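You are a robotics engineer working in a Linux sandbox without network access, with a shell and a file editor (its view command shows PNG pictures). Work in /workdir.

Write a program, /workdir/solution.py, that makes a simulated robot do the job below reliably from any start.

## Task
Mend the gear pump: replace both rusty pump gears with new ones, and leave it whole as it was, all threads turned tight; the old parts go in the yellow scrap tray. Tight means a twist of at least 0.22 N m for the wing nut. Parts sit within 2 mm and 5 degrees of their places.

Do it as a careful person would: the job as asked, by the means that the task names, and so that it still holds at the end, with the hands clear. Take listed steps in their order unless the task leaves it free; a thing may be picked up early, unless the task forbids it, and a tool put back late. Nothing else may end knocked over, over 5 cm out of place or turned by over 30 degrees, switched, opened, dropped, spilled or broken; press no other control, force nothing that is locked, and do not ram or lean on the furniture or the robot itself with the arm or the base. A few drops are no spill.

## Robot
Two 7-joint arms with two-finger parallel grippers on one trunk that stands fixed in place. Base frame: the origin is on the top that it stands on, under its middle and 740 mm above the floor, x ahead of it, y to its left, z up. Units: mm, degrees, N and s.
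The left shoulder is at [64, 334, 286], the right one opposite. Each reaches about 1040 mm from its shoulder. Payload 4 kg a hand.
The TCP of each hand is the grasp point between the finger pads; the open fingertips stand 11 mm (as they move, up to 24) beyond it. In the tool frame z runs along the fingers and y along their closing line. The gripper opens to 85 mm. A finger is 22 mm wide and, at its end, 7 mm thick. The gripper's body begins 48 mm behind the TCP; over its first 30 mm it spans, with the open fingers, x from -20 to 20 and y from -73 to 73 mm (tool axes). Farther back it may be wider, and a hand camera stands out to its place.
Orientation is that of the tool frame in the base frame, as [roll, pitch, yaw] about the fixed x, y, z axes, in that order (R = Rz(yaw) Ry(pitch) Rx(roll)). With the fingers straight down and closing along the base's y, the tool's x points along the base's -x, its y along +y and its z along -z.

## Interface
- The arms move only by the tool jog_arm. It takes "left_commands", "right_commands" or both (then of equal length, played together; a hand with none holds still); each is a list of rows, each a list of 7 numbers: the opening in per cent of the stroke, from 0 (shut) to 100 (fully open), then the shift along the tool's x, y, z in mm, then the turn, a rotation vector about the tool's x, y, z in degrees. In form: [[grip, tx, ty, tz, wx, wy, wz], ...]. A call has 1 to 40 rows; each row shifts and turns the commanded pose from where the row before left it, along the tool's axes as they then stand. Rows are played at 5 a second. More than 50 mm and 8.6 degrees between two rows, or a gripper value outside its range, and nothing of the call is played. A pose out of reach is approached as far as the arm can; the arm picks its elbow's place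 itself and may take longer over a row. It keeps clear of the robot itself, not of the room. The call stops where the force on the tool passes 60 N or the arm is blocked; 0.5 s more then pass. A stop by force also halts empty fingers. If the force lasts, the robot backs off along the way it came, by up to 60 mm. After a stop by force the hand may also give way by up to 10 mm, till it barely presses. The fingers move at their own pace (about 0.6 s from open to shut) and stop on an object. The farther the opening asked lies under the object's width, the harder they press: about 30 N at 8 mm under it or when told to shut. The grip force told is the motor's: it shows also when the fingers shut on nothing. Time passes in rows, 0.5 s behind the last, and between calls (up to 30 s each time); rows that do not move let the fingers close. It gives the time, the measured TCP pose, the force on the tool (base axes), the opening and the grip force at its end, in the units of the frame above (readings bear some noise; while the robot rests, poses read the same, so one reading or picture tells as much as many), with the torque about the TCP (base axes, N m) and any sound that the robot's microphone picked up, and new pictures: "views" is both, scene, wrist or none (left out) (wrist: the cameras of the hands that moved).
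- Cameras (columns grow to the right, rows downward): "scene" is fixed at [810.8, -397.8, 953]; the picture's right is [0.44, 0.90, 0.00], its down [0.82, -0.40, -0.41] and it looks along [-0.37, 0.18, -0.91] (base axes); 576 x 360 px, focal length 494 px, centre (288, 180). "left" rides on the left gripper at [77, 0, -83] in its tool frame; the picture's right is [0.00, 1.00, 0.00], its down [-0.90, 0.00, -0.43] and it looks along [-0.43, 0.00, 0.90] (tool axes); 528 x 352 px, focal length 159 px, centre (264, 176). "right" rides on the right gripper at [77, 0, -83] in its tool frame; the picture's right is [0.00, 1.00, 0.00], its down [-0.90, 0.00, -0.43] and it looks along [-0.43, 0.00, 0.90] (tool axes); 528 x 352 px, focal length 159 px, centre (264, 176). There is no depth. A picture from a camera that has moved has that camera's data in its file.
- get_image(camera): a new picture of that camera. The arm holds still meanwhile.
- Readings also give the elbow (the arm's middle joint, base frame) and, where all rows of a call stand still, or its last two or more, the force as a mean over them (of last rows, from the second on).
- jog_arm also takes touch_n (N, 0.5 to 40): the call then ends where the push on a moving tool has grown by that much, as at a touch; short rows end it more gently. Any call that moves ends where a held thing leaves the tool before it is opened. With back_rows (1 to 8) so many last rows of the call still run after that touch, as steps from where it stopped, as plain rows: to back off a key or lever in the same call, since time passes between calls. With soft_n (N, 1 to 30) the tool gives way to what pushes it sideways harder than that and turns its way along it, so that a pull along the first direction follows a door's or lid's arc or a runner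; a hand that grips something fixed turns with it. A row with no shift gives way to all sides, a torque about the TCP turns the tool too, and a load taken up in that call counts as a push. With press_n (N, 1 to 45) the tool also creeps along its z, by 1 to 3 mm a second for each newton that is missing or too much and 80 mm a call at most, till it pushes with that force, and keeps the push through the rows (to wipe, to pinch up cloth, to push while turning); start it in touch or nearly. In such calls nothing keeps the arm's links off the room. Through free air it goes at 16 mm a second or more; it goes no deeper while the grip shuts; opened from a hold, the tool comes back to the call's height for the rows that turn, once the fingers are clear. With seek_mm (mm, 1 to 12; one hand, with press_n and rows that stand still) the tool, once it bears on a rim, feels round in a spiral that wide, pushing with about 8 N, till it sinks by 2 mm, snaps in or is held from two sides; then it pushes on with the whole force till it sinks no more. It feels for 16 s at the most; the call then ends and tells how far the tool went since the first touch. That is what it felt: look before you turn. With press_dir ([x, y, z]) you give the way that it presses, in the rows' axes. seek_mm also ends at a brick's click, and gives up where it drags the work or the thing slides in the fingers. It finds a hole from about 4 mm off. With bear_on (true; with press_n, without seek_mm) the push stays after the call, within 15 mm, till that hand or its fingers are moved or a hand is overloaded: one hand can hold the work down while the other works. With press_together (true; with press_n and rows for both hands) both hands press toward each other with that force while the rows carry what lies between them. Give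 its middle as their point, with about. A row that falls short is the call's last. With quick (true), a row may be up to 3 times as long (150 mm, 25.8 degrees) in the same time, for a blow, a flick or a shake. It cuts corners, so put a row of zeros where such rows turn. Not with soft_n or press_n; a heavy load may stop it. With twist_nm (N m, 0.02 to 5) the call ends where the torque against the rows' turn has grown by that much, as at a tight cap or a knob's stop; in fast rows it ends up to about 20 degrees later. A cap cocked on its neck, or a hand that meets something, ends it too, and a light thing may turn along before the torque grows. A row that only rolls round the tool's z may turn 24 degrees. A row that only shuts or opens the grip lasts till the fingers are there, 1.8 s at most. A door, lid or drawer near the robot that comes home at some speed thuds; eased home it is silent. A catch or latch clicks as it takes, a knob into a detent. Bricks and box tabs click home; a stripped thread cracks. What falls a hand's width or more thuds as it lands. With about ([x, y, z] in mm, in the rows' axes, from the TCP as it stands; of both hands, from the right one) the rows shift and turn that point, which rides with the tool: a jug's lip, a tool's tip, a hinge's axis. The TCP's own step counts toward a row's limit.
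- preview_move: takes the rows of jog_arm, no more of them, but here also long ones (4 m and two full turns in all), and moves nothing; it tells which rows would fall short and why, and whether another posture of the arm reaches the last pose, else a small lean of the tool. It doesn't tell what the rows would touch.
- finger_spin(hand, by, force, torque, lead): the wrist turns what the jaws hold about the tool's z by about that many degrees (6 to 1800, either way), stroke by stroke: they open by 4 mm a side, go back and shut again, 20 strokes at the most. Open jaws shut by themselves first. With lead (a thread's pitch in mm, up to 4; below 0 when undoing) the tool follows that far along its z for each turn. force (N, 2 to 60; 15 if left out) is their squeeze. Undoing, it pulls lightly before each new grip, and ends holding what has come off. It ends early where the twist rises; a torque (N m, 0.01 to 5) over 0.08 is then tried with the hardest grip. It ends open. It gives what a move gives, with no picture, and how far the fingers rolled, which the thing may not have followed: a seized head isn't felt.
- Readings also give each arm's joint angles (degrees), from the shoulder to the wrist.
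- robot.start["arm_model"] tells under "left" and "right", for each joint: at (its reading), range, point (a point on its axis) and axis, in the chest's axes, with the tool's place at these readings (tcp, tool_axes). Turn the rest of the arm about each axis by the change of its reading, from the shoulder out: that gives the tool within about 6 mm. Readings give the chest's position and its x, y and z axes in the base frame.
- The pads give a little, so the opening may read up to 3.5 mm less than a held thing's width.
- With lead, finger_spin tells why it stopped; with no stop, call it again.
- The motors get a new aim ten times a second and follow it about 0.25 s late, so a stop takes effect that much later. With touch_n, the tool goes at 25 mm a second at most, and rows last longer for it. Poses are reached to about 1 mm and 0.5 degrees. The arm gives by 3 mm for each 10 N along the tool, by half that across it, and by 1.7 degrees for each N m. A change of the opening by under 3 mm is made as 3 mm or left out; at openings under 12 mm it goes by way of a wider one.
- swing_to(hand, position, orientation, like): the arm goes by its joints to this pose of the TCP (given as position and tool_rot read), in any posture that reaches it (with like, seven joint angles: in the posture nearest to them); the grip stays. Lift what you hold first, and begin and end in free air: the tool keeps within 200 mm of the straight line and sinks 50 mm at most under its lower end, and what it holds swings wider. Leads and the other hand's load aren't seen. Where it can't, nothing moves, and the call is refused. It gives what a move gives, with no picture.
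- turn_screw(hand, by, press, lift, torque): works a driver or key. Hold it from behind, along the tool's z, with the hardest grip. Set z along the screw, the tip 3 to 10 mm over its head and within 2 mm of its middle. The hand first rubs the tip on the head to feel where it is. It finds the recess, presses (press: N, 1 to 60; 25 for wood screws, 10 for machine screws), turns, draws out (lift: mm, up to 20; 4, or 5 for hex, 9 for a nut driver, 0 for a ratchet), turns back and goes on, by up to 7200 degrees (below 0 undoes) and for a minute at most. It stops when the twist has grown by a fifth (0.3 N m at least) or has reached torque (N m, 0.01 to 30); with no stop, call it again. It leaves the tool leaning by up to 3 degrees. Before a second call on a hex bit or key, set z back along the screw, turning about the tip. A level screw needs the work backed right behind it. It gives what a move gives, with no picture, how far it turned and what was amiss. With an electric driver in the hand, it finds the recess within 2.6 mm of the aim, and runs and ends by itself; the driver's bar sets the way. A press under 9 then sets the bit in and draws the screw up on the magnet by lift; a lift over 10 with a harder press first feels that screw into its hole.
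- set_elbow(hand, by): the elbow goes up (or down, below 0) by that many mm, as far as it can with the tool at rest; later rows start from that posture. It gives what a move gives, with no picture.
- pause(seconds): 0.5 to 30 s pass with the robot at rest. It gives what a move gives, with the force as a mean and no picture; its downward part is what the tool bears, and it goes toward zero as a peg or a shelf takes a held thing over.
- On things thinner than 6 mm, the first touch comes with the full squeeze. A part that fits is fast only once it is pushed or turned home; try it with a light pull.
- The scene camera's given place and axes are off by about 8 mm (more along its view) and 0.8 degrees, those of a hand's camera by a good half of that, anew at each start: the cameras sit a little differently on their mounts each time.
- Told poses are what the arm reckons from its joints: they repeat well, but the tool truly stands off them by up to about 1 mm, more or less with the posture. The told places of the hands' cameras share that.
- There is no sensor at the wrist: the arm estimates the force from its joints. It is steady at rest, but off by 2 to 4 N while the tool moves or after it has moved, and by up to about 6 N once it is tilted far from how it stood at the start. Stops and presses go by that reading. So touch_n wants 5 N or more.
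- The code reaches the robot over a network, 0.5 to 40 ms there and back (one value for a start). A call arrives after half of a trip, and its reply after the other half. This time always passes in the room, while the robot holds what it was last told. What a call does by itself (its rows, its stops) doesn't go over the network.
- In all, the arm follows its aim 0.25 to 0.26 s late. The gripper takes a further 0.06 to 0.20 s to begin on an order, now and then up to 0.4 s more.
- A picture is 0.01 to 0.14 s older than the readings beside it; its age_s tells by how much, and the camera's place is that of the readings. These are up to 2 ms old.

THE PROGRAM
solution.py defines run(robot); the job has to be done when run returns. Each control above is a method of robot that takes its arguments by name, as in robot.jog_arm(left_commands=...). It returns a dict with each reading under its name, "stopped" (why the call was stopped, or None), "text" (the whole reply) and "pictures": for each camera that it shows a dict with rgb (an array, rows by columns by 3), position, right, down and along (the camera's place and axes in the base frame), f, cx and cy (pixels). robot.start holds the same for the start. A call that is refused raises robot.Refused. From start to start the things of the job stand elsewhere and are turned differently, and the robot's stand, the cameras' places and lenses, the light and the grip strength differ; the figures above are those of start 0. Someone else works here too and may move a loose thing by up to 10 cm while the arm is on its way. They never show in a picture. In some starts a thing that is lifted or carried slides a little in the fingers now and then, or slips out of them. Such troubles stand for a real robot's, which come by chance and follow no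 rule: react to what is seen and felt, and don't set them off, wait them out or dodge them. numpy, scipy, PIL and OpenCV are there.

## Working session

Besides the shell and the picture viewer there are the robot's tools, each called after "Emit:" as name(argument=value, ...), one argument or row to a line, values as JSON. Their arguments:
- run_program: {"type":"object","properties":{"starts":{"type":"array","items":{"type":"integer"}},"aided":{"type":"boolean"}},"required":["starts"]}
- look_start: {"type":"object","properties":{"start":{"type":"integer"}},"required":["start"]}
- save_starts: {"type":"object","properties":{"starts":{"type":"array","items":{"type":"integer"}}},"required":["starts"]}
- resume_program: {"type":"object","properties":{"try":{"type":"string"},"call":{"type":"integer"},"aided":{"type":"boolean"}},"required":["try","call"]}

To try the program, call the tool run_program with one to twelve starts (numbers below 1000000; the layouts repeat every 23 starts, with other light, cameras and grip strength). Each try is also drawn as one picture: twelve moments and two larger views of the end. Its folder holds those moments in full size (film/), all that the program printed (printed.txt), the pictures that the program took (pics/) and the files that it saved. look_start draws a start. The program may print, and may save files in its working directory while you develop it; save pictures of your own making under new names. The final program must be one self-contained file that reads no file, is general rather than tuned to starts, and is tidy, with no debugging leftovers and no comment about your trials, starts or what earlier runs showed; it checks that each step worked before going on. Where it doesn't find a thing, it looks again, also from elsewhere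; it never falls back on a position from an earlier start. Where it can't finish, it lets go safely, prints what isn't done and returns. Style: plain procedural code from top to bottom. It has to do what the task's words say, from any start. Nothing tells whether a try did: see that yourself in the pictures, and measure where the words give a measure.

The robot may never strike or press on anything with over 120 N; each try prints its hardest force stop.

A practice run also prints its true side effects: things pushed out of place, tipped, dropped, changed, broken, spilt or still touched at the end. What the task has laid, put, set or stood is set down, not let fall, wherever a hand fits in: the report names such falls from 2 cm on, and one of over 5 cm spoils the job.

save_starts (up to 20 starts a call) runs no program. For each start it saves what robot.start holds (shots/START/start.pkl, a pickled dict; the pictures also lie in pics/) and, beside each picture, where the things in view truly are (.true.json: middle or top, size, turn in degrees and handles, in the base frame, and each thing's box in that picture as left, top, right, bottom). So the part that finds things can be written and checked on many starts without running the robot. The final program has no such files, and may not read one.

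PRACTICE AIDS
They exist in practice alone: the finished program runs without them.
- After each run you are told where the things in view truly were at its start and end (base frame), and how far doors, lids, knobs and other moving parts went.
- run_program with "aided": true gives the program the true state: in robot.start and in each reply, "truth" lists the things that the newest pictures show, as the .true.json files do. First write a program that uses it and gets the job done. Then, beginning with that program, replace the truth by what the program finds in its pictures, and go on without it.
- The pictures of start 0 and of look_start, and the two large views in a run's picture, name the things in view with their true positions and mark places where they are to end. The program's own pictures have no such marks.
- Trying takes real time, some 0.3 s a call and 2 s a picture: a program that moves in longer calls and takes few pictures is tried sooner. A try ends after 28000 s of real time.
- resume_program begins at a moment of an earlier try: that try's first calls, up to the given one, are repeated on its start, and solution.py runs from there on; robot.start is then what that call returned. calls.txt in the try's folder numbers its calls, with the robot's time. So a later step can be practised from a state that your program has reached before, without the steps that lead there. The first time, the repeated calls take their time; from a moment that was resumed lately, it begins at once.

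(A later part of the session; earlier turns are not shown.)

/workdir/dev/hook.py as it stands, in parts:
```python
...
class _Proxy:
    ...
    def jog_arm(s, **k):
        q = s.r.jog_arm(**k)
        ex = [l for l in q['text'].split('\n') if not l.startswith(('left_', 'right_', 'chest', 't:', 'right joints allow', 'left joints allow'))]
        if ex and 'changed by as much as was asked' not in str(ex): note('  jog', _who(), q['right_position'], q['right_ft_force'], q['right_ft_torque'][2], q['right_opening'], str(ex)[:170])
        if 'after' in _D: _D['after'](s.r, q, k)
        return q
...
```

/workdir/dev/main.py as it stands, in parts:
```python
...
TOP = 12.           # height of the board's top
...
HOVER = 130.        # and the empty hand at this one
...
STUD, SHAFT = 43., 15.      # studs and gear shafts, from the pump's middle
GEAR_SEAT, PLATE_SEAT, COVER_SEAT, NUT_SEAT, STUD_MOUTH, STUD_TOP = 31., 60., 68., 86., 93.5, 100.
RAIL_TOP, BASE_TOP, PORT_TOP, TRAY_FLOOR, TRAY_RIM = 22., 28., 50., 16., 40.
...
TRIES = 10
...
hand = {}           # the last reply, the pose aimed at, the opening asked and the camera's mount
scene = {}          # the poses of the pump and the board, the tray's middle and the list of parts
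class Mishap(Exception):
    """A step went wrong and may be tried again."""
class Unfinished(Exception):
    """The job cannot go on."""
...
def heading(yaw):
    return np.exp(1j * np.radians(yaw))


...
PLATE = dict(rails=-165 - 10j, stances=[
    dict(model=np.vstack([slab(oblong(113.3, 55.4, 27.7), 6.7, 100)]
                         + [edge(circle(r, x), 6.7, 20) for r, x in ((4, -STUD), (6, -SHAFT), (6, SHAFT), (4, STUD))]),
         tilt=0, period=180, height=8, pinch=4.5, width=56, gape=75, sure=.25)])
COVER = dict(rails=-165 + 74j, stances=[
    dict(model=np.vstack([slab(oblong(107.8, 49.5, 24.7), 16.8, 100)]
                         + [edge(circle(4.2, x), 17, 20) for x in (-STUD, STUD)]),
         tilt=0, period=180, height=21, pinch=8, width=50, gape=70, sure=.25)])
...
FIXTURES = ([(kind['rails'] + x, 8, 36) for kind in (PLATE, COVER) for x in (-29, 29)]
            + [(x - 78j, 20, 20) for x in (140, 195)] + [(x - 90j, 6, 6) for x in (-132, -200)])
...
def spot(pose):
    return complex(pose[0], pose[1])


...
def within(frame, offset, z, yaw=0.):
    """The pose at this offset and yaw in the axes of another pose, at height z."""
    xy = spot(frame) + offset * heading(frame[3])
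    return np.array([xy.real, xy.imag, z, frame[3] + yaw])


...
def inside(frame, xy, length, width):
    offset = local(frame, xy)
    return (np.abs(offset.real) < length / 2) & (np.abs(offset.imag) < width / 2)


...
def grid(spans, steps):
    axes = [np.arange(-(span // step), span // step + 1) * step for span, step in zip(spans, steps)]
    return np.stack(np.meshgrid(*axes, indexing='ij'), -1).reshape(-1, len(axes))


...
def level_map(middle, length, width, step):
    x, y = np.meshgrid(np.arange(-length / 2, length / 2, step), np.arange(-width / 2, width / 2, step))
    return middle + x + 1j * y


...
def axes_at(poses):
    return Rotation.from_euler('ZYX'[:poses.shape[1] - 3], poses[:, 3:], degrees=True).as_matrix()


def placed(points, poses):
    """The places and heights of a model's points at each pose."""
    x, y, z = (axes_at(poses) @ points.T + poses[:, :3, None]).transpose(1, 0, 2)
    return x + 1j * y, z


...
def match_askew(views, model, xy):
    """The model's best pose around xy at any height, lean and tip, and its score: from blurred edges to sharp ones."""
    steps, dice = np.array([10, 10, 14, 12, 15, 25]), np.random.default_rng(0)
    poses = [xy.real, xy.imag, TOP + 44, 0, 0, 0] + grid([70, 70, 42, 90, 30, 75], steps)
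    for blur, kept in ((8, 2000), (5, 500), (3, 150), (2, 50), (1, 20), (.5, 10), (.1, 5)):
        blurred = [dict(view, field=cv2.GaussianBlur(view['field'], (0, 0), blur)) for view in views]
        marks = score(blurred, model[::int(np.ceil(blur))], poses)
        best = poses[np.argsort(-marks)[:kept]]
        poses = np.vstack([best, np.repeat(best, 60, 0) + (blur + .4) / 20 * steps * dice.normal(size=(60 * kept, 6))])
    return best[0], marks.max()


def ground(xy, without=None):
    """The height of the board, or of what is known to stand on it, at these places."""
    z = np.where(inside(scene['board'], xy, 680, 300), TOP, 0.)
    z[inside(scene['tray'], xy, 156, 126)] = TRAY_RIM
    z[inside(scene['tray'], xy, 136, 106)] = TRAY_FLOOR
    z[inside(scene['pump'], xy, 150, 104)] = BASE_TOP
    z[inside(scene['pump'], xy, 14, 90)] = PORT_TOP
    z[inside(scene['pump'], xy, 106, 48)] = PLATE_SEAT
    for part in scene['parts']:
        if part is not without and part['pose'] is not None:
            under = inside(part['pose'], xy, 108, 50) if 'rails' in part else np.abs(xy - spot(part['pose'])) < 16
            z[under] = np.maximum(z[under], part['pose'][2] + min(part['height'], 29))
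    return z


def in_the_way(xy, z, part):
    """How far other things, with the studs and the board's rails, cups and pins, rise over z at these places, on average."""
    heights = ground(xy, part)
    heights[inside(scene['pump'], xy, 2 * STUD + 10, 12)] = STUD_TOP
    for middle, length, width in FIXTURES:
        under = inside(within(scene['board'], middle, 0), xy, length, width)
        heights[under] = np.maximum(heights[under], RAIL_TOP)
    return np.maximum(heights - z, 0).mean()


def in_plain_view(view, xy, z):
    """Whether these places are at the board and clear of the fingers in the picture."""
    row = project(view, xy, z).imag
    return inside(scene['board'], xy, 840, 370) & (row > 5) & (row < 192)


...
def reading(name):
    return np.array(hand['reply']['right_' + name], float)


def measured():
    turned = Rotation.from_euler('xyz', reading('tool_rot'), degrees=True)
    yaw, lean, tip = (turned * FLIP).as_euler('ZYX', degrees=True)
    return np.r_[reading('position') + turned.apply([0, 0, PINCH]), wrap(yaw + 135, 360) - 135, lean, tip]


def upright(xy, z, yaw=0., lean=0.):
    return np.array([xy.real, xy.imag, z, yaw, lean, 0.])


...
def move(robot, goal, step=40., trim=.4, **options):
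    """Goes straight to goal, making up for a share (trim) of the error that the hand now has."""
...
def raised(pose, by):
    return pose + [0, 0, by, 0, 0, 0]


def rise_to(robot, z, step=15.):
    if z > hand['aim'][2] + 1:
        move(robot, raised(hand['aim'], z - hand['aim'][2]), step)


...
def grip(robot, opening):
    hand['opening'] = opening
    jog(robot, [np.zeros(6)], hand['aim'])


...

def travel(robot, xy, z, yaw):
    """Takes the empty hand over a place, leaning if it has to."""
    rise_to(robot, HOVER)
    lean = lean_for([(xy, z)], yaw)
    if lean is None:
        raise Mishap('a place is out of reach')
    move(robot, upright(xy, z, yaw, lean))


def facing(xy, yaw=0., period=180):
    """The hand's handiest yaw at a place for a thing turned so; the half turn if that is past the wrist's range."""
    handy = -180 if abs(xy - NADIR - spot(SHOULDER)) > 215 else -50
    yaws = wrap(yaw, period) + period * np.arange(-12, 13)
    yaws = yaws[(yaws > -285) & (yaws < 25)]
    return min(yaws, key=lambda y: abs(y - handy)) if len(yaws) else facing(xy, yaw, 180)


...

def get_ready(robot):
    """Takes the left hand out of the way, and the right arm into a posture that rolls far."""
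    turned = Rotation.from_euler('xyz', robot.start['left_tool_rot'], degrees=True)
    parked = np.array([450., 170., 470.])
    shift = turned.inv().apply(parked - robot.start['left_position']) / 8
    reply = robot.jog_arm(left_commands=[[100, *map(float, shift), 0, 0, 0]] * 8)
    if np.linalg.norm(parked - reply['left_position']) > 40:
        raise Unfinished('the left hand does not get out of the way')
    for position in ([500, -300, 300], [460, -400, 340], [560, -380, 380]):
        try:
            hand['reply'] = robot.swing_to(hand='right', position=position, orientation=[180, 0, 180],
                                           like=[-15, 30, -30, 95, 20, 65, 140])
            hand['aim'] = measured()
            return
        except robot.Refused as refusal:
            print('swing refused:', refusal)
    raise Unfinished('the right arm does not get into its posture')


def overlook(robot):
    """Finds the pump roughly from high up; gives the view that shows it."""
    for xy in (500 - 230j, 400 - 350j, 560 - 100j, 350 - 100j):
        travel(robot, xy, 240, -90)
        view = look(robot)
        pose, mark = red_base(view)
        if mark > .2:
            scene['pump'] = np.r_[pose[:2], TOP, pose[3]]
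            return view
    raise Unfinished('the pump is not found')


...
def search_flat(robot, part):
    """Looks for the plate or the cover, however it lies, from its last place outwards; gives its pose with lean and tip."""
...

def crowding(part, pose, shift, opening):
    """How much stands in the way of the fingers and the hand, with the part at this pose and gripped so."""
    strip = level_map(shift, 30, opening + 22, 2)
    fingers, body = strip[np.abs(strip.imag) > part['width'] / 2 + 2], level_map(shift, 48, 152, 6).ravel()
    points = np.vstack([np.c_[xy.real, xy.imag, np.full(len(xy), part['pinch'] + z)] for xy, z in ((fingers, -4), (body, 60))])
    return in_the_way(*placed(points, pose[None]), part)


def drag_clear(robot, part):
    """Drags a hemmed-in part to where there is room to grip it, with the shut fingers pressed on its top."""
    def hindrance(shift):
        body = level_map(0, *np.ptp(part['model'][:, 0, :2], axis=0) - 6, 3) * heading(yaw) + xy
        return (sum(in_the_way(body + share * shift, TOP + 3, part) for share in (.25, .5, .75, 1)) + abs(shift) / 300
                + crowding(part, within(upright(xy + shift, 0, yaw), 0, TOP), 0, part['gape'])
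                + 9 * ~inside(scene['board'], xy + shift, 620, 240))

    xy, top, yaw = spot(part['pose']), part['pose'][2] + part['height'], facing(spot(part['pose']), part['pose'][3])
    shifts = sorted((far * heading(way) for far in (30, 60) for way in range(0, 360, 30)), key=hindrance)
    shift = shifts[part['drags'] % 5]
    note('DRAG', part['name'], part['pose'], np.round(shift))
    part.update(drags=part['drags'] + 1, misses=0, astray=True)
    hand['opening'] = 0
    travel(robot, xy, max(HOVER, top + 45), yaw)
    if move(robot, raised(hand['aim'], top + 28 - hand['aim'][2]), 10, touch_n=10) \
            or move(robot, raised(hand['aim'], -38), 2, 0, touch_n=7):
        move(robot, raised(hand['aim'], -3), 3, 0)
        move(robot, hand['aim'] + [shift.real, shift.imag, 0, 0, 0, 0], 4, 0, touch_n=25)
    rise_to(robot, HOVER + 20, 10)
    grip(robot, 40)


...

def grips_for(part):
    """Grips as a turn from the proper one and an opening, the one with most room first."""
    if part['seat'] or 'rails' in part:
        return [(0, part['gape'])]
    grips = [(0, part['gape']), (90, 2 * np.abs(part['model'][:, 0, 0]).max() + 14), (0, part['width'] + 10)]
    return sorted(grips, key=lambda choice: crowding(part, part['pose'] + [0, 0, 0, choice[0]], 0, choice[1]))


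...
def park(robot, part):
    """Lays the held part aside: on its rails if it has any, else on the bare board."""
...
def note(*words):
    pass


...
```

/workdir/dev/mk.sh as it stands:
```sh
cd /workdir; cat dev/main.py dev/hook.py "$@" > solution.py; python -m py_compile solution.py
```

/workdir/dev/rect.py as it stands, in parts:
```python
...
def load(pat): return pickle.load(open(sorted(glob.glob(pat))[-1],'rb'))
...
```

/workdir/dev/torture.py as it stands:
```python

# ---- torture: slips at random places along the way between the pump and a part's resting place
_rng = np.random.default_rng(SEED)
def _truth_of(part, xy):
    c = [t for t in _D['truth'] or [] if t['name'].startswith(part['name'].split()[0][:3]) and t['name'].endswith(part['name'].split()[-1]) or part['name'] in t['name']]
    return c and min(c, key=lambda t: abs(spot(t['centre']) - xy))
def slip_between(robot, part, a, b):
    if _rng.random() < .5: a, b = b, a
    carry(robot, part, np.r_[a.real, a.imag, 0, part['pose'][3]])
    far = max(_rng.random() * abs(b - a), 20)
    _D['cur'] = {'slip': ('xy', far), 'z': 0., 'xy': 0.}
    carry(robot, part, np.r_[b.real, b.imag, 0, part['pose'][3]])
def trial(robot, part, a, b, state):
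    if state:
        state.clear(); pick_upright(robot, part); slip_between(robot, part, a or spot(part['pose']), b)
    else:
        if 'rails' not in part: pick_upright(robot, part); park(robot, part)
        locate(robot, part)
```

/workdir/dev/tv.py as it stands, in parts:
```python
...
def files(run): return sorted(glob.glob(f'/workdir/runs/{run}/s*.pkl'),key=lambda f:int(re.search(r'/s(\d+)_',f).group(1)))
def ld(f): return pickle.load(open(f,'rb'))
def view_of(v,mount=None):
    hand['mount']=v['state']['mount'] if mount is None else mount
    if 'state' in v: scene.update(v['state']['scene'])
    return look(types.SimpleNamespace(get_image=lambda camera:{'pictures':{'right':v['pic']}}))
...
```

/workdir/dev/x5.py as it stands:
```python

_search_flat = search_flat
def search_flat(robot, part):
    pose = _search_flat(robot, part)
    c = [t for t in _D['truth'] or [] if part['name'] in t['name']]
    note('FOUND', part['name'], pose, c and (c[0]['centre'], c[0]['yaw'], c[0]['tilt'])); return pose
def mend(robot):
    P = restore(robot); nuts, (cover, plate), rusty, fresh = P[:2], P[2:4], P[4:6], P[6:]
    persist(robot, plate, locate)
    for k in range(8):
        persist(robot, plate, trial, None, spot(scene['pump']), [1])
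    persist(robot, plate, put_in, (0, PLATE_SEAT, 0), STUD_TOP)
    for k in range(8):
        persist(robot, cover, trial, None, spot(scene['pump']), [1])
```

```bash
cd /workdir; grep -E "out of reach" runs/028_start1034/log.txt | cut -c80-300; python - <<'E'
import sys; sys.path.insert(0,'/workdir/dev')
from tv import *
for f in files('028_start1034'):
    v=ld(f); r=v['r']
    if 1050<r['t']<1345 or r['t']<400: print(f.split('/')[-1][:14], r['t'], r['right_position'], r['right_tool_rot'], r['right_joint angles'], r['right_elbow'])
import pickle
st=pickle.load(open('/workdir/shots/0/start.pkl','rb'))
print([j['range'] for j in st['arm_model']['right']['joints']] if 'joints' in st['arm_model']['right'] else st['arm_model']['right'])
E
```

```text
'right hand out of reach, approached as far as the arm can: row 11 (row 11: joint 6, 7 at its end (1 is at the shoulder); short by 10.0 mm and 0.0 degrees)']
['right hand out of reach, approached as far as the arm can: row 13 (row 13: joint 6, 7 at its end (1 is at the shoulder); short by 6.0 mm and 3.0 degrees)']
'right hand out of reach, approached as far as the arm can: row 10 (row 10: joint 6, 7 at its end (1 is at the shoulder); short by 10.0 mm and 1.0 degrees)']
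'right hand out of reach, approached as far as the arm can: row 13 (row 13: joint 6, 7 at its end (1 is at the shoulder); short by 4.0 mm and 2.0 degrees)']
'right hand out of reach, approached as far as the arm can: row 11 (row 11: joint 6, 7 at its end (1 is at the shoulder); short by 10.0 mm and 0.0 degrees)']
ght hand out of reach, approached as far as the arm can: row 5 (row 5: joint 6, 7 at its end (1 is at the shoulder); short by 3.0 mm and 0.0 degrees)']
s001_search_fl 383.3 [375.3, -283.9, 186.0] [-179.9, -0.1, 0.0] [47.9, 13.1, 47.9, 120.8, -12.7, 50.9, 7.3] [132.8, -260.9, 695.0]
s002_search_fl 385.4 [427.0, -194.3, 186.5] [179.9, 0.0, 0.1] [53.0, 22.8, 44.4, 108.4, -18.9, 56.3, -0.1] [166.0, -200.9, 672.0]
s003_search_fl 386.7 [375.9, -103.8, 186.8] [179.9, -0.1, 0.1] [68.1, 22.3, 43.9, 108.9, -18.4, 56.1, -15.8] [127.9, -179.8, 673.0]
s004_search_fl 388.7 [326.8, -193.3, 186.2] [179.9, 0.0, 0.1] [67.7, 10.1, 47.2, 123.6, -9.7, 49.9, -14.6] [97.0, -260.1, 699.0]
s056_search_fl 1063.0 [347.8, -288.3, 186.3] [-179.7, -0.2, 0.0] [-52.6, 27.2, -80.8, 122.6, -147.6, -56.9, 134.0] [164.9, -485.1, 662.8]
s057_search_fl 1065.0 [396.3, -199.4, 185.5] [179.9, 0.2, 0.3] [-26.5, 33.0, -69.7, 111.0, -144.5, -61.7, 121.8] [256.0, -439.0, 642.0]
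s058_search_fl 1066.2 [347.6, -108.8, 186.0] [179.7, 0.0, 0.2] [-8.6, 31.4, -66.7, 110.7, -146.6, -60.6, 107.6] [270.1, -371.0, 648.2]
s059_search_fl 1068.2 [297.4, -197.7, 185.9] [179.9, 0.2, 0.3] [-34.2, 22.6, -80.0, 125.0, -152.3, -54.4, 118.3] [183.1, -426.0, 677.1]
s060_sight-pee 1124.1 [298.9, -204.6, 145.6] [-180.0, -0.3, 0.0] [-27.4, 25.8, -71.7, 130.0, -145.1, -46.9, 112.1] [213.0, -420.9, 667.1]
s061_sight-pee 1125.0 [300.9, -203.8, 145.7] [180.0, 0.0, 0.0] [-27.3, 26.3, -71.6, 129.5, -145.1, -47.3, 112.4] [216.1, -421.9, 666.1]
s062_pick_upri 1130.1 [362.6, -204.2, 60.2] [180.0, 0.0, 0.0] [-14.1, 40.5, -52.1, 126.4, -126.2, -39.4, 103.3] [319.1, -402.9, 609.1]
s063_search_fl 1146.4 [417.4, -279.6, 185.4] [180.0, -0.5, 0.0] [-40.3, 33.0, -70.5, 111.7, -143.8, -61.1, 134.0] [225.0, -481.9, 642.0]
s064_search_fl 1147.6 [469.2, -188.9, 185.6] [179.8, 0.3, 0.1] [-19.9, 39.8, -64.0, 98.0, -141.6, -67.6, 125.4] [305.9, -429.0, 613.0]
s065_search_fl 1148.8 [417.6, -99.1, 186.2] [179.8, 0.0, 0.0] [-5.9, 37.6, -61.9, 99.6, -143.7, -65.7, 112.9] [309.9, -364.9, 623.0]
s066_search_fl 1150.0 [368.3, -189.9, 186.1] [-179.9, -0.1, 0.1] [-26.3, 29.7, -70.8, 115.0, -146.9, -58.9, 119.7] [238.0, -429.0, 653.9]
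s067_search_fl 1190.1 [354.4, -343.2, 186.7] [-179.9, 0.0, 0.1] [-55.4, 62.6, -110.3, 121.8, -123.7, -91.0, 108.4] [258.9, -643.0, 484.9]
s068_search_fl 1192.0 [403.8, -254.2, 185.9] [-179.8, 0.0, 0.3] [-37.8, 60.5, -101.7, 112.7, -121.6, -88.3, 102.7] [339.1, -563.1, 499.2]
s069_search_fl 1193.4 [353.2, -163.9, 186.0] [179.8, -0.1, 0.2] [-22.9, 55.2, -98.7, 115.1, -125.0, -82.7, 87.6] [369.9, -474.9, 531.0]
s070_search_fl 1194.6 [303.2, -253.8, 185.9] [-179.9, -0.2, 0.1] [-41.3, 55.4, -110.3, 128.0, -128.7, -82.8, 89.6] [308.0, -566.9, 530.0]
s071_search_fl 1234.7 [353.8, -343.1, 185.6] [-179.8, -0.1, 0.0] [-55.5, 62.5, -110.2, 122.1, -123.6, -90.7, 108.2] [258.0, -642.9, 485.1]
s072_search_fl 1236.7 [404.1, -253.2, 185.8] [180.0, 0.1, -0.1] [-37.6, 60.1, -101.3, 112.5, -121.8, -88.0, 102.5] [338.8, -560.9, 501.1]
s073_search_fl 1238.0 [353.5, -162.6, 185.6] [179.9, 0.0, 0.0] [-22.8, 55.0, -98.3, 114.9, -125.1, -82.4, 87.6] [370.0, -473.9, 532.1]
s074_search_fl 1240.0 [304.5, -252.7, 186.1] [179.8, 0.0, 0.0] [-40.7, 55.3, -109.7, 127.5, -128.7, -83.0, 89.5] [311.0, -564.0, 530.1]
s075_search_fl 1281.3 [353.5, -343.0, 186.2] [-180.0, -0.1, -0.1] [-55.5, 62.3, -110.2, 122.1, -123.7, -90.7, 108.0] [258.2, -643.2, 486.9]
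s076_search_fl 1282.5 [404.2, -252.6, 185.7] [179.8, 0.1, -0.1] [-37.2, 60.2, -101.2, 112.5, -121.7, -88.3, 102.2] [339.9, -559.1, 499.8]
s077_search_fl 1283.7 [353.0, -163.6, 187.0] [179.8, -0.3, -0.1] [-23.0, 54.7, -98.5, 115.1, -125.2, -82.4, 87.5] [368.2, -474.1, 533.8]
s078_search_fl 1285.7 [304.5, -253.5, 185.8] [180.0, -0.1, 0.0] [-41.0, 55.5, -110.0, 127.6, -128.6, -83.0, 89.5] [310.1, -566.1, 528.7]
s079_search_fl 1333.0 [352.7, -342.5, 184.4] [179.7, -0.1, -0.2] [-54.2, 64.3, -111.6, 122.4, -122.8, -93.0, 105.8] [269.0, -644.1, 473.0]
s080_search_fl 1334.9 [402.9, -253.5, 184.6] [179.9, -0.1, 0.0] [-37.0, 62.2, -103.2, 113.0, -120.4, -90.3, 100.6] [346.9, -562.9, 487.1]
s081_search_fl 1336.1 [352.5, -162.8, 186.0] [179.7, -0.3, -0.1] [-22.2, 56.6, -100.1, 115.2, -124.0, -84.4, 85.7] [376.9, -472.9, 523.1]
s082_search_fl 1338.1 [304.3, -252.6, 186.0] [-179.7, 0.1, -0.1] [-40.1, 57.5, -111.4, 127.6, -128.1, -84.9, 87.8] [320.1, -567.2, 517.1]
{'at': [15.6, 20.09, 52.8, 83.98, -15.96, 83.8, -142.77], 'range': [[-175.0, 175.0], [-126.0, 126.0], [-175.0, 175.0], [2.0, 145.0], [-175.0, 175.0], [-117.0, 117.0], [-175.0, 175.0]], 'point': [[60.0, -330.0, -128.3], [61.4, -335.2, 0.0], [132.8, -321.9, 197.6], [205.9, -297.4, 393.4], [374.5, -417.8, 369.2], [458.5, -481.4, 357.7], [458.5, -481.2, 190.3]], 'axis': [[0.0, 0.0, 1.0], [-0.269, 0.9631, 0.0], [-0.3309, -0.0924, -0.9391], [0.5579, 0.7835, -0.2736], [-0.7917, 0.6013, 0.108], [0.6049, 0.7963, -0.0002], [0.0001, 0.0002, 1.0]], 'slides': [False, False, False, False, False, False, False], 'tcp': [458.5, -481.3, 48.2], 'tool_axes': [[-1.0, -0.0001, 0.0001], [-0.0001, 1.0, -0.0002], [-0.0001, -0.0002, -1.0]]}
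```

```bash
cd /workdir && python - <<'E'
s=open('dev/main.py').read()
def sub(old,new,cnt=1):
    global s
    assert s.count(old)==cnt,(s.count(old),old)
    s=s.replace(old,new)
def cut(a,b,new):
    global s
    i=s.index(a); j=s.index(b,i); s=s[:i]+new+s[j:]

cut('def get_ready','def overlook','''def park_left_hand(robot):
    turned = Rotation.from_euler('xyz', robot.start['left_tool_rot'], degrees=True)
    parked = np.array([450., 170., 470.])
    shift = turned.inv().apply(parked - robot.start['left_position']) / 8
    reply = robot.jog_arm(left_commands=[[100, *map(float, shift), 0, 0, 0]] * 8)
    if np.linalg.norm(parked - reply['left_position']) > 40:
        raise Unfinished('the left hand does not get out of the way')


''')
sub('''def travel(robot''','''def take_posture(robot):
    """Swings the right arm into a posture in which the hand rolls far."""
    for position in ([500, -300, 300], [460, -400, 340], [560, -380, 380]):
        try:
            hand['reply'] = robot.swing_to(hand='right', position=position, orientation=[180, 0, 180],
                                           like=[-15, 30, -30, 95, 20, 65, 140])
            hand['aim'] = measured()
            return
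        except robot.Refused as refusal:
            print('swing refused:', refusal)
    raise Unfinished('the right arm does not get into its posture')


def travel(robot''')
sub("    get_ready(robot)\n","    park_left_hand(robot)\n    take_posture(robot)\n")
sub('''    rise_to(robot, HOVER)
    move(robot, next(filter(in_reach, poses)))
''','''    if reading('joint angles')[5] < 0:      # the wrist has flipped over in a leaning grip
        travel(robot, 500 - 300j, 280, hand['aim'][3])
        take_posture(robot)
    rise_to(robot, HOVER)
    move(robot, next(filter(in_reach, poses)))
''')
cut('def in_the_way','def in_plain_view','''def skyline(xy, without):
    """The height of the ground at these places, with the studs and the board's rails, cups and pins."""
    z = ground(xy, without)
    z[inside(scene['pump'], xy, 2 * STUD + 10, 12)] = STUD_TOP
    for middle, length, width in FIXTURES:
        under = inside(within(scene['board'], middle, 0), xy, length, width)
        z[under] = np.maximum(z[under], RAIL_TOP)
    return z


def in_the_way(xy, z, part):
    """How far other things rise over z at these places, on average."""
    return np.maximum(skyline(xy, part) - z, 0).mean()


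''')
sub("    z[inside(scene['pump'], xy, 106, 48)] = PLATE_SEAT\n","    z[inside(scene['pump'], xy, 106, 26) | inside(scene['pump'], xy, 92, 48)] = PLATE_SEAT\n")

cut('def crowding(part','def grips_for','''def crowding(part, pose, opening, shift=0., rise=0.):
    """How much stands in the way of the fingers and the hand, for a grip shifted and raised so on a part at this pose."""
    strip = level_map(shift + 1 + 1j, 26, opening + 18, 2)
    fingers, body = strip[np.abs(strip.imag) > part['width'] / 2 + 1], level_map(shift + 3 + 3j, 48, 156, 6).ravel()
    points = [np.c_[xy.real, xy.imag, np.full(len(xy), part['pinch'] + rise + z)] for xy, z in ((fingers, -4), (body, 60))]
    return in_the_way(*placed(np.vstack(points), pose[None]), part)


def shove(robot, part, pose):
    """Moves a hemmed-in part to where there is room, with the shut fingers: on its top if that is flat, else from behind."""
    flat = 'rails' in part and np.abs(pose[4:]).max() < 10
    (rim,), (heights,) = placed(part['model'][:, 0], pose[None])
    middle, plans = spot(pose), []
    for way in heading(np.arange(0, 360, 15)):
        start = middle if flat else middle + way * (((rim - middle) / way).real.min() - 13)
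        floor = pose[2] if flat else skyline(start + way * level_map(8, 36, 26, 2), part).max() + 2
        edge_top = heights[np.argsort(np.abs(rim - start))[:12]].max()
        for far in (30, 60):
            hindrance = (sum(in_the_way(rim + share * far * way, TOP + 3, part) for share in (.25, .5, .75, 1)) + far / 300
                         + crowding(part, np.r_[pose[:4]] + [far * way.real, far * way.imag, TOP - pose[2], 0], part['gape'])
                         + 9 * (floor > edge_top - 3) + 9 * ~inside(scene['board'], middle + far * way, 620, 240))
            plans.append((hindrance, start, floor, way * (far + 12 * (not flat))))
    _, start, floor, shift = sorted(plans, key=lambda plan: plan[0])[3 * part['shoves'] % 12]
    note('SHOVE', part['name'], flat, np.round(start), floor, np.round(shift), _)
    part.update(shoves=part['shoves'] + 1, misses=0, astray=True)
    hand['opening'] = 0
    travel(robot, start, max(HOVER, heights.max() + 45), facing(start, np.angle(shift, deg=True) + 90))
    touched = (move(robot, raised(hand['aim'], heights.max() + 22 - hand['aim'][2]), 10, touch_n=10)
               or move(robot, raised(hand['aim'], floor + 8 - hand['aim'][2]), 2, 0, touch_n=7))
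    if touched:
        move(robot, raised(hand['aim'], -3 if flat else 2), 3, 0)
    move(robot, hand['aim'] + [shift.real, shift.imag, 0, 0, 0, 0], 4, 0, touch_n=25 if flat else 10)
    rise_to(robot, HOVER + 20, 10)
    grip(robot, 40)


def retrieve(robot, part):
    """Brings the plate or the cover back to its rails from wherever and however it lies."""
    for _ in range(TRIES):
        pose = search_flat(robot, part)
        grips = [(opening, shift, rise) for rise in (0, .3 * part['height']) for opening in (part['gape'], part['width'] + 7)
                 for shift in sorted(range(-30, 31, 10), key=abs) if crowding(part, pose, opening, shift, rise) < .02]
        note('GRIPS', len(grips), grips[:4])
        if len(grips) > 2 * part['misses'] and part['misses'] < 3:
            break
        shove(robot, part, pose)
    else:
        raise Unfinished(f"there is no room to grip the {part['name']}")
    hand['opening'], shift, rise = grips[2 * part['misses']]
    yaw = facing(spot(pose), pose[3])
    sense = heading(yaw - pose[3]).real
    goal, before = (np.r_[pose[:3] + axes_at(pose[None])[0] @ [shift, 0, z], yaw, sense * pose[4:]]
                    for z in (part['pinch'] + rise, part['height'] + 25))
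    above = raised(before, max(HOVER + 30 - before[2], 10))
    part['misses'] += 1
    move(robot, above)
    if move(robot, before, 10, touch_n=10) or move(robot, goal, 3, .6, touch_n=9) and measured()[2] > goal[2] + 4:
        raise Mishap(f"the fingers met something at the {part['name']}")
    grip(robot, 0)
    if abs(reading('opening') - part['width']) > 3.5:
        raise Mishap(f"the {part['name']} is not gripped well")
    part.update(hold=np.array([-sense * shift, goal[2] - measured()[2] - part['pinch'] - rise, 0, 0]), misses=0, shoves=0)
    move(robot, raised(hand['aim'], 30), 5)
    rise_to(robot, above[2])
    move(robot, upright(spot(hand['aim']), hand['aim'][2], yaw))
    park(robot, part)


''')
sub("part['pose'] + [0, 0, 0, choice[0]], 0, choice[1]))","part['pose'] + [0, 0, 0, choice[0]], choice[1]))")
sub("        drag_clear(robot, part)\n    locate","        shove(robot, part, part['pose'])\n    locate")
s=s.replace("drags=0","shoves=0")
assert 'drag' not in s.replace('drags','')
open('dev/main.py','w').write(s)
E
grep -n "drag" dev/main.py; sed -i 's/^SEED = .*/SEED = 2/' dev/st.py
python - <<'E'
s=open('/workdir/dev/torture.py').read()
s=s.replace("""    if _rng.random() < .5: a, b = b, a
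""","""    u = (a - b) / abs(a - b); off = _rng.uniform(*RANGE)
    if _rng.random() < .5: a, b, off = b, a, off
    else: off = abs(a - b) - off
""").replace("far = max(_rng.random() * abs(b - a), 20)","far = max(off, 12)").replace("_rng = np","RANGE = (25, 110)\n_rng = np")
open('/workdir/dev/torture.py','w').write(s)
E
cat dev/torture.py; grep -n "^ *7[0-9][0-9] \|^7[0-9][0-9] " runs/028_start1034/calls.txt | tail -3; python dev/mkstate.py 028_start1034 $(ls runs/028_start1034 | grep pkl | tail -1 | cut -c2-4) | head -20
```

```text
# ---- torture: slips at random places along the way between the pump and a part's resting place
RANGE = (25, 110)
_rng = np.random.default_rng(SEED)
def _truth_of(part, xy):
    c = [t for t in _D['truth'] or [] if t['name'].startswith(part['name'].split()[0][:3]) and t['name'].endswith(part['name'].split()[-1]) or part['name'] in t['name']]
    return c and min(c, key=lambda t: abs(spot(t['centre']) - xy))
def slip_between(robot, part, a, b):
    u = (a - b) / abs(a - b); off = _rng.uniform(*RANGE)
    if _rng.random() < .5: a, b, off = b, a, off
    else: off = abs(a - b) - off
    carry(robot, part, np.r_[a.real, a.imag, 0, part['pose'][3]])
    far = max(off, 12)
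    _D['cur'] = {'slip': ('xy', far), 'z': 0., 'xy': 0.}
    carry(robot, part, np.r_[b.real, b.imag, 0, part['pose'][3]])
def trial(robot, part, a, b, state):
    if state:
        state.clear(); pick_upright(robot, part); slip_between(robot, part, a or spot(part['pose']), b)
    else:
        if 'rails' not in part: pick_upright(robot, part); park(robot, part)
        locate(robot, part)
797:797 1700.5 s jog_arm
798:798 1701.2 s jog_arm
799:799 1702.4 s jog_arm

def restore(robot):
    hand['mount'] = np.array([-2.61, 3.99, -2.74, -0.22, 0.02, -0.16]); hand['opening'] = 40
    scene.update(pump=np.array([526.02, -184.1, 12.0, 0.16]), board=np.array([526.29, -194.05, 12.0, 0.01]), tray=np.array([736.29, -141.05, 12.0, 0.0]))
    P = []
    P.append(new_part('wing nut', NUT, STEEL, None, out=2186.0)); P[-1].update(pose=np.array([526.6, -77.84, 12.0, -12.73]), astray=False)
    P.append(new_part('wing nut', NUT, STEEL, None, out=2166.0)); P[-1].update(pose=np.array([591.98, -78.95, 12.0, 0.93]), astray=False)
    P.append(new_part('cover', COVER, RED, None)); P[-1].update(pose=np.array([437.7, -138.99, 25.65, 37.49]), astray=True)
    P.append(new_part('wear plate', PLATE, BRONZE, (0.0, 60.0, 0.07))); P[-1].update(pose=np.array([526.18, -184.7, 60.0, 0.23]), astray=False)
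    P.append(new_part('rusty gear', GEAR, RUST, (-15.0, 31.0, 0.0))); P[-1].update(pose=np.array([511.02, -184.14, 31.0, 0.16]), astray=False)
    P.append(new_part('rusty gear', GEAR, RUST, (15.0, 31.0, 0.0))); P[-1].update(pose=np.array([541.02, -184.06, 31.0, 0.16]), astray=False)
    P.append(new_part('new gear', GEAR, STEEL, None)); P[-1].update(pose=np.array([696.19, -261.0, 12.0, 28.17]), astray=False)
    P.append(new_part('new gear', GEAR, STEEL, None)); P[-1].update(pose=np.array([688.97, -340.29, 12.0, 9.85]), astray=False)
    return Pcall 983 t 2232.7
```

```bash
cd /workdir && sed -i '0,/range(8)/s//range(7)/; s/range(8)/range(12)/' dev/x5.py && sed -i 's/RANGE = (25, 110)/RANGE = (45, 105)/' dev/torture.py && sh dev/mk.sh dev/inj.py dev/st.py dev/torture.py dev/x5.py && cat > dev/lg.sh <<'E'
cd /workdir; grep -E "SLIP|FOUND|GRIPS|SHOVE|!!|jog|EXAM" runs/$1_*/log.txt | grep -v "heard: thud'\]" | sed 's/wear plate/P/; s/  */ /g' | grep -v "recover.* 0.0$" | cut -c1-${2:-125}
E
```

```text
(no output)
```

Emit:
resume_program(
  try="026_start1034",
  call=251,
  aided=true,
)

```text
start 1034: the program ran to its end; ended at 2727 s after 1050 calls; force stops 0; side effects: none; picture: runs/029_start1034/film.png
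truly, at the start (base frame, mm): new pump gear middle [695.0, -261.0, 37.0], turned 119.0 degrees; new pump gear middle [688.0, -340.0, 37.0], turned 130.0 degrees; bronze wear plate middle [525.0, -183.0, 64.0], turned 0.0 degrees; red pump cover middle [525.0, -183.0, 79.0], turned 0.0 degrees; wing nut middle [482.0, -183.0, 97.0], turned 0.0 degrees; wing nut middle [568.0, -183.0, 97.0], turned 0.0 degrees; scrap top [740.0, -140.0, 16.0], turned 0.0 degrees; gear pump leaflet middle [633.0, 120.0, 133.0], turned 8.0 degrees; red pump body middle [525.0, -183.0, 56.0], turned 0.0 degrees; gear pump job board middle [525.0, -195.0, 11.0], turned 0.0 degrees
truly, at the end (base frame, mm): new pump gear middle [695.0, -261.0, 37.0], turned 119.0 degrees; new pump gear middle [688.0, -340.0, 37.0], turned 130.0 degrees; bronze wear plate middle [526.0, -184.0, 64.0], turned -180.0 degrees; red pump cover middle [360.0, -120.0, 30.0], turned 180.0 degrees; wing nut middle [525.0, -47.0, 23.0], turned -29.0 degrees; wing nut middle [591.0, -79.0, 23.0], turned 1.0 degrees; rusty pump gear middle [511.0, -184.0, 56.0], turned 1.0 degrees; rusty pump gear middle [541.0, -183.0, 56.0], turned 15.0 degrees; scrap top [740.0, -140.0, 16.0], turned 0.0 degrees; red pump body middle [525.0, -183.0, 56.0], turned 0.0 degrees; gear pump job board middle [525.0, -195.0, 11.0], turned 0.0 degrees; gear pump leaflet middle [633.0, 120.0, 133.0], turned 8.0 degrees
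wear plate: the fingers met something at the wear plate
wear plate: the fingers met something at the wear plate
wear plate: the fingers met something at the wear plate
wear plate: stopped in row 6 (right hand): the held thing left the tool; the commanded pose is now the measured one
wear plate: the held thing left the tool
wear plate: stopped in row 6 (right hand): the held thing left the tool; the commanded pose is now the measured one
wear plate: the held thing left the tool
wear plate: the held thing left the tool
wear plate: stopped in row 7 (right hand): the held thing left the tool; the commanded pose is now the measured one
wear plate: the held thing left the tool
wear plate: the held thing left the tool
wear plate: the held thing left the tool
wear plate: the held thing left the tool
cover: the held thing left the tool
cover: the held thing left the tool
cover: the held thing left the tool
cover: the held thing left the tool
cover: the held thing left the tool
cover: stopped in row 4 (right hand): the held thing left the tool; the commanded pose is now the measured one
cover: the held thing left the tool
cover: the held thing left the tool
cover: the held thing left the tool
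cover: the held thing left the tool
cover: the held thing left the tool
cover: the held thing left the tool
The pump is mended.
t 2726.9
```

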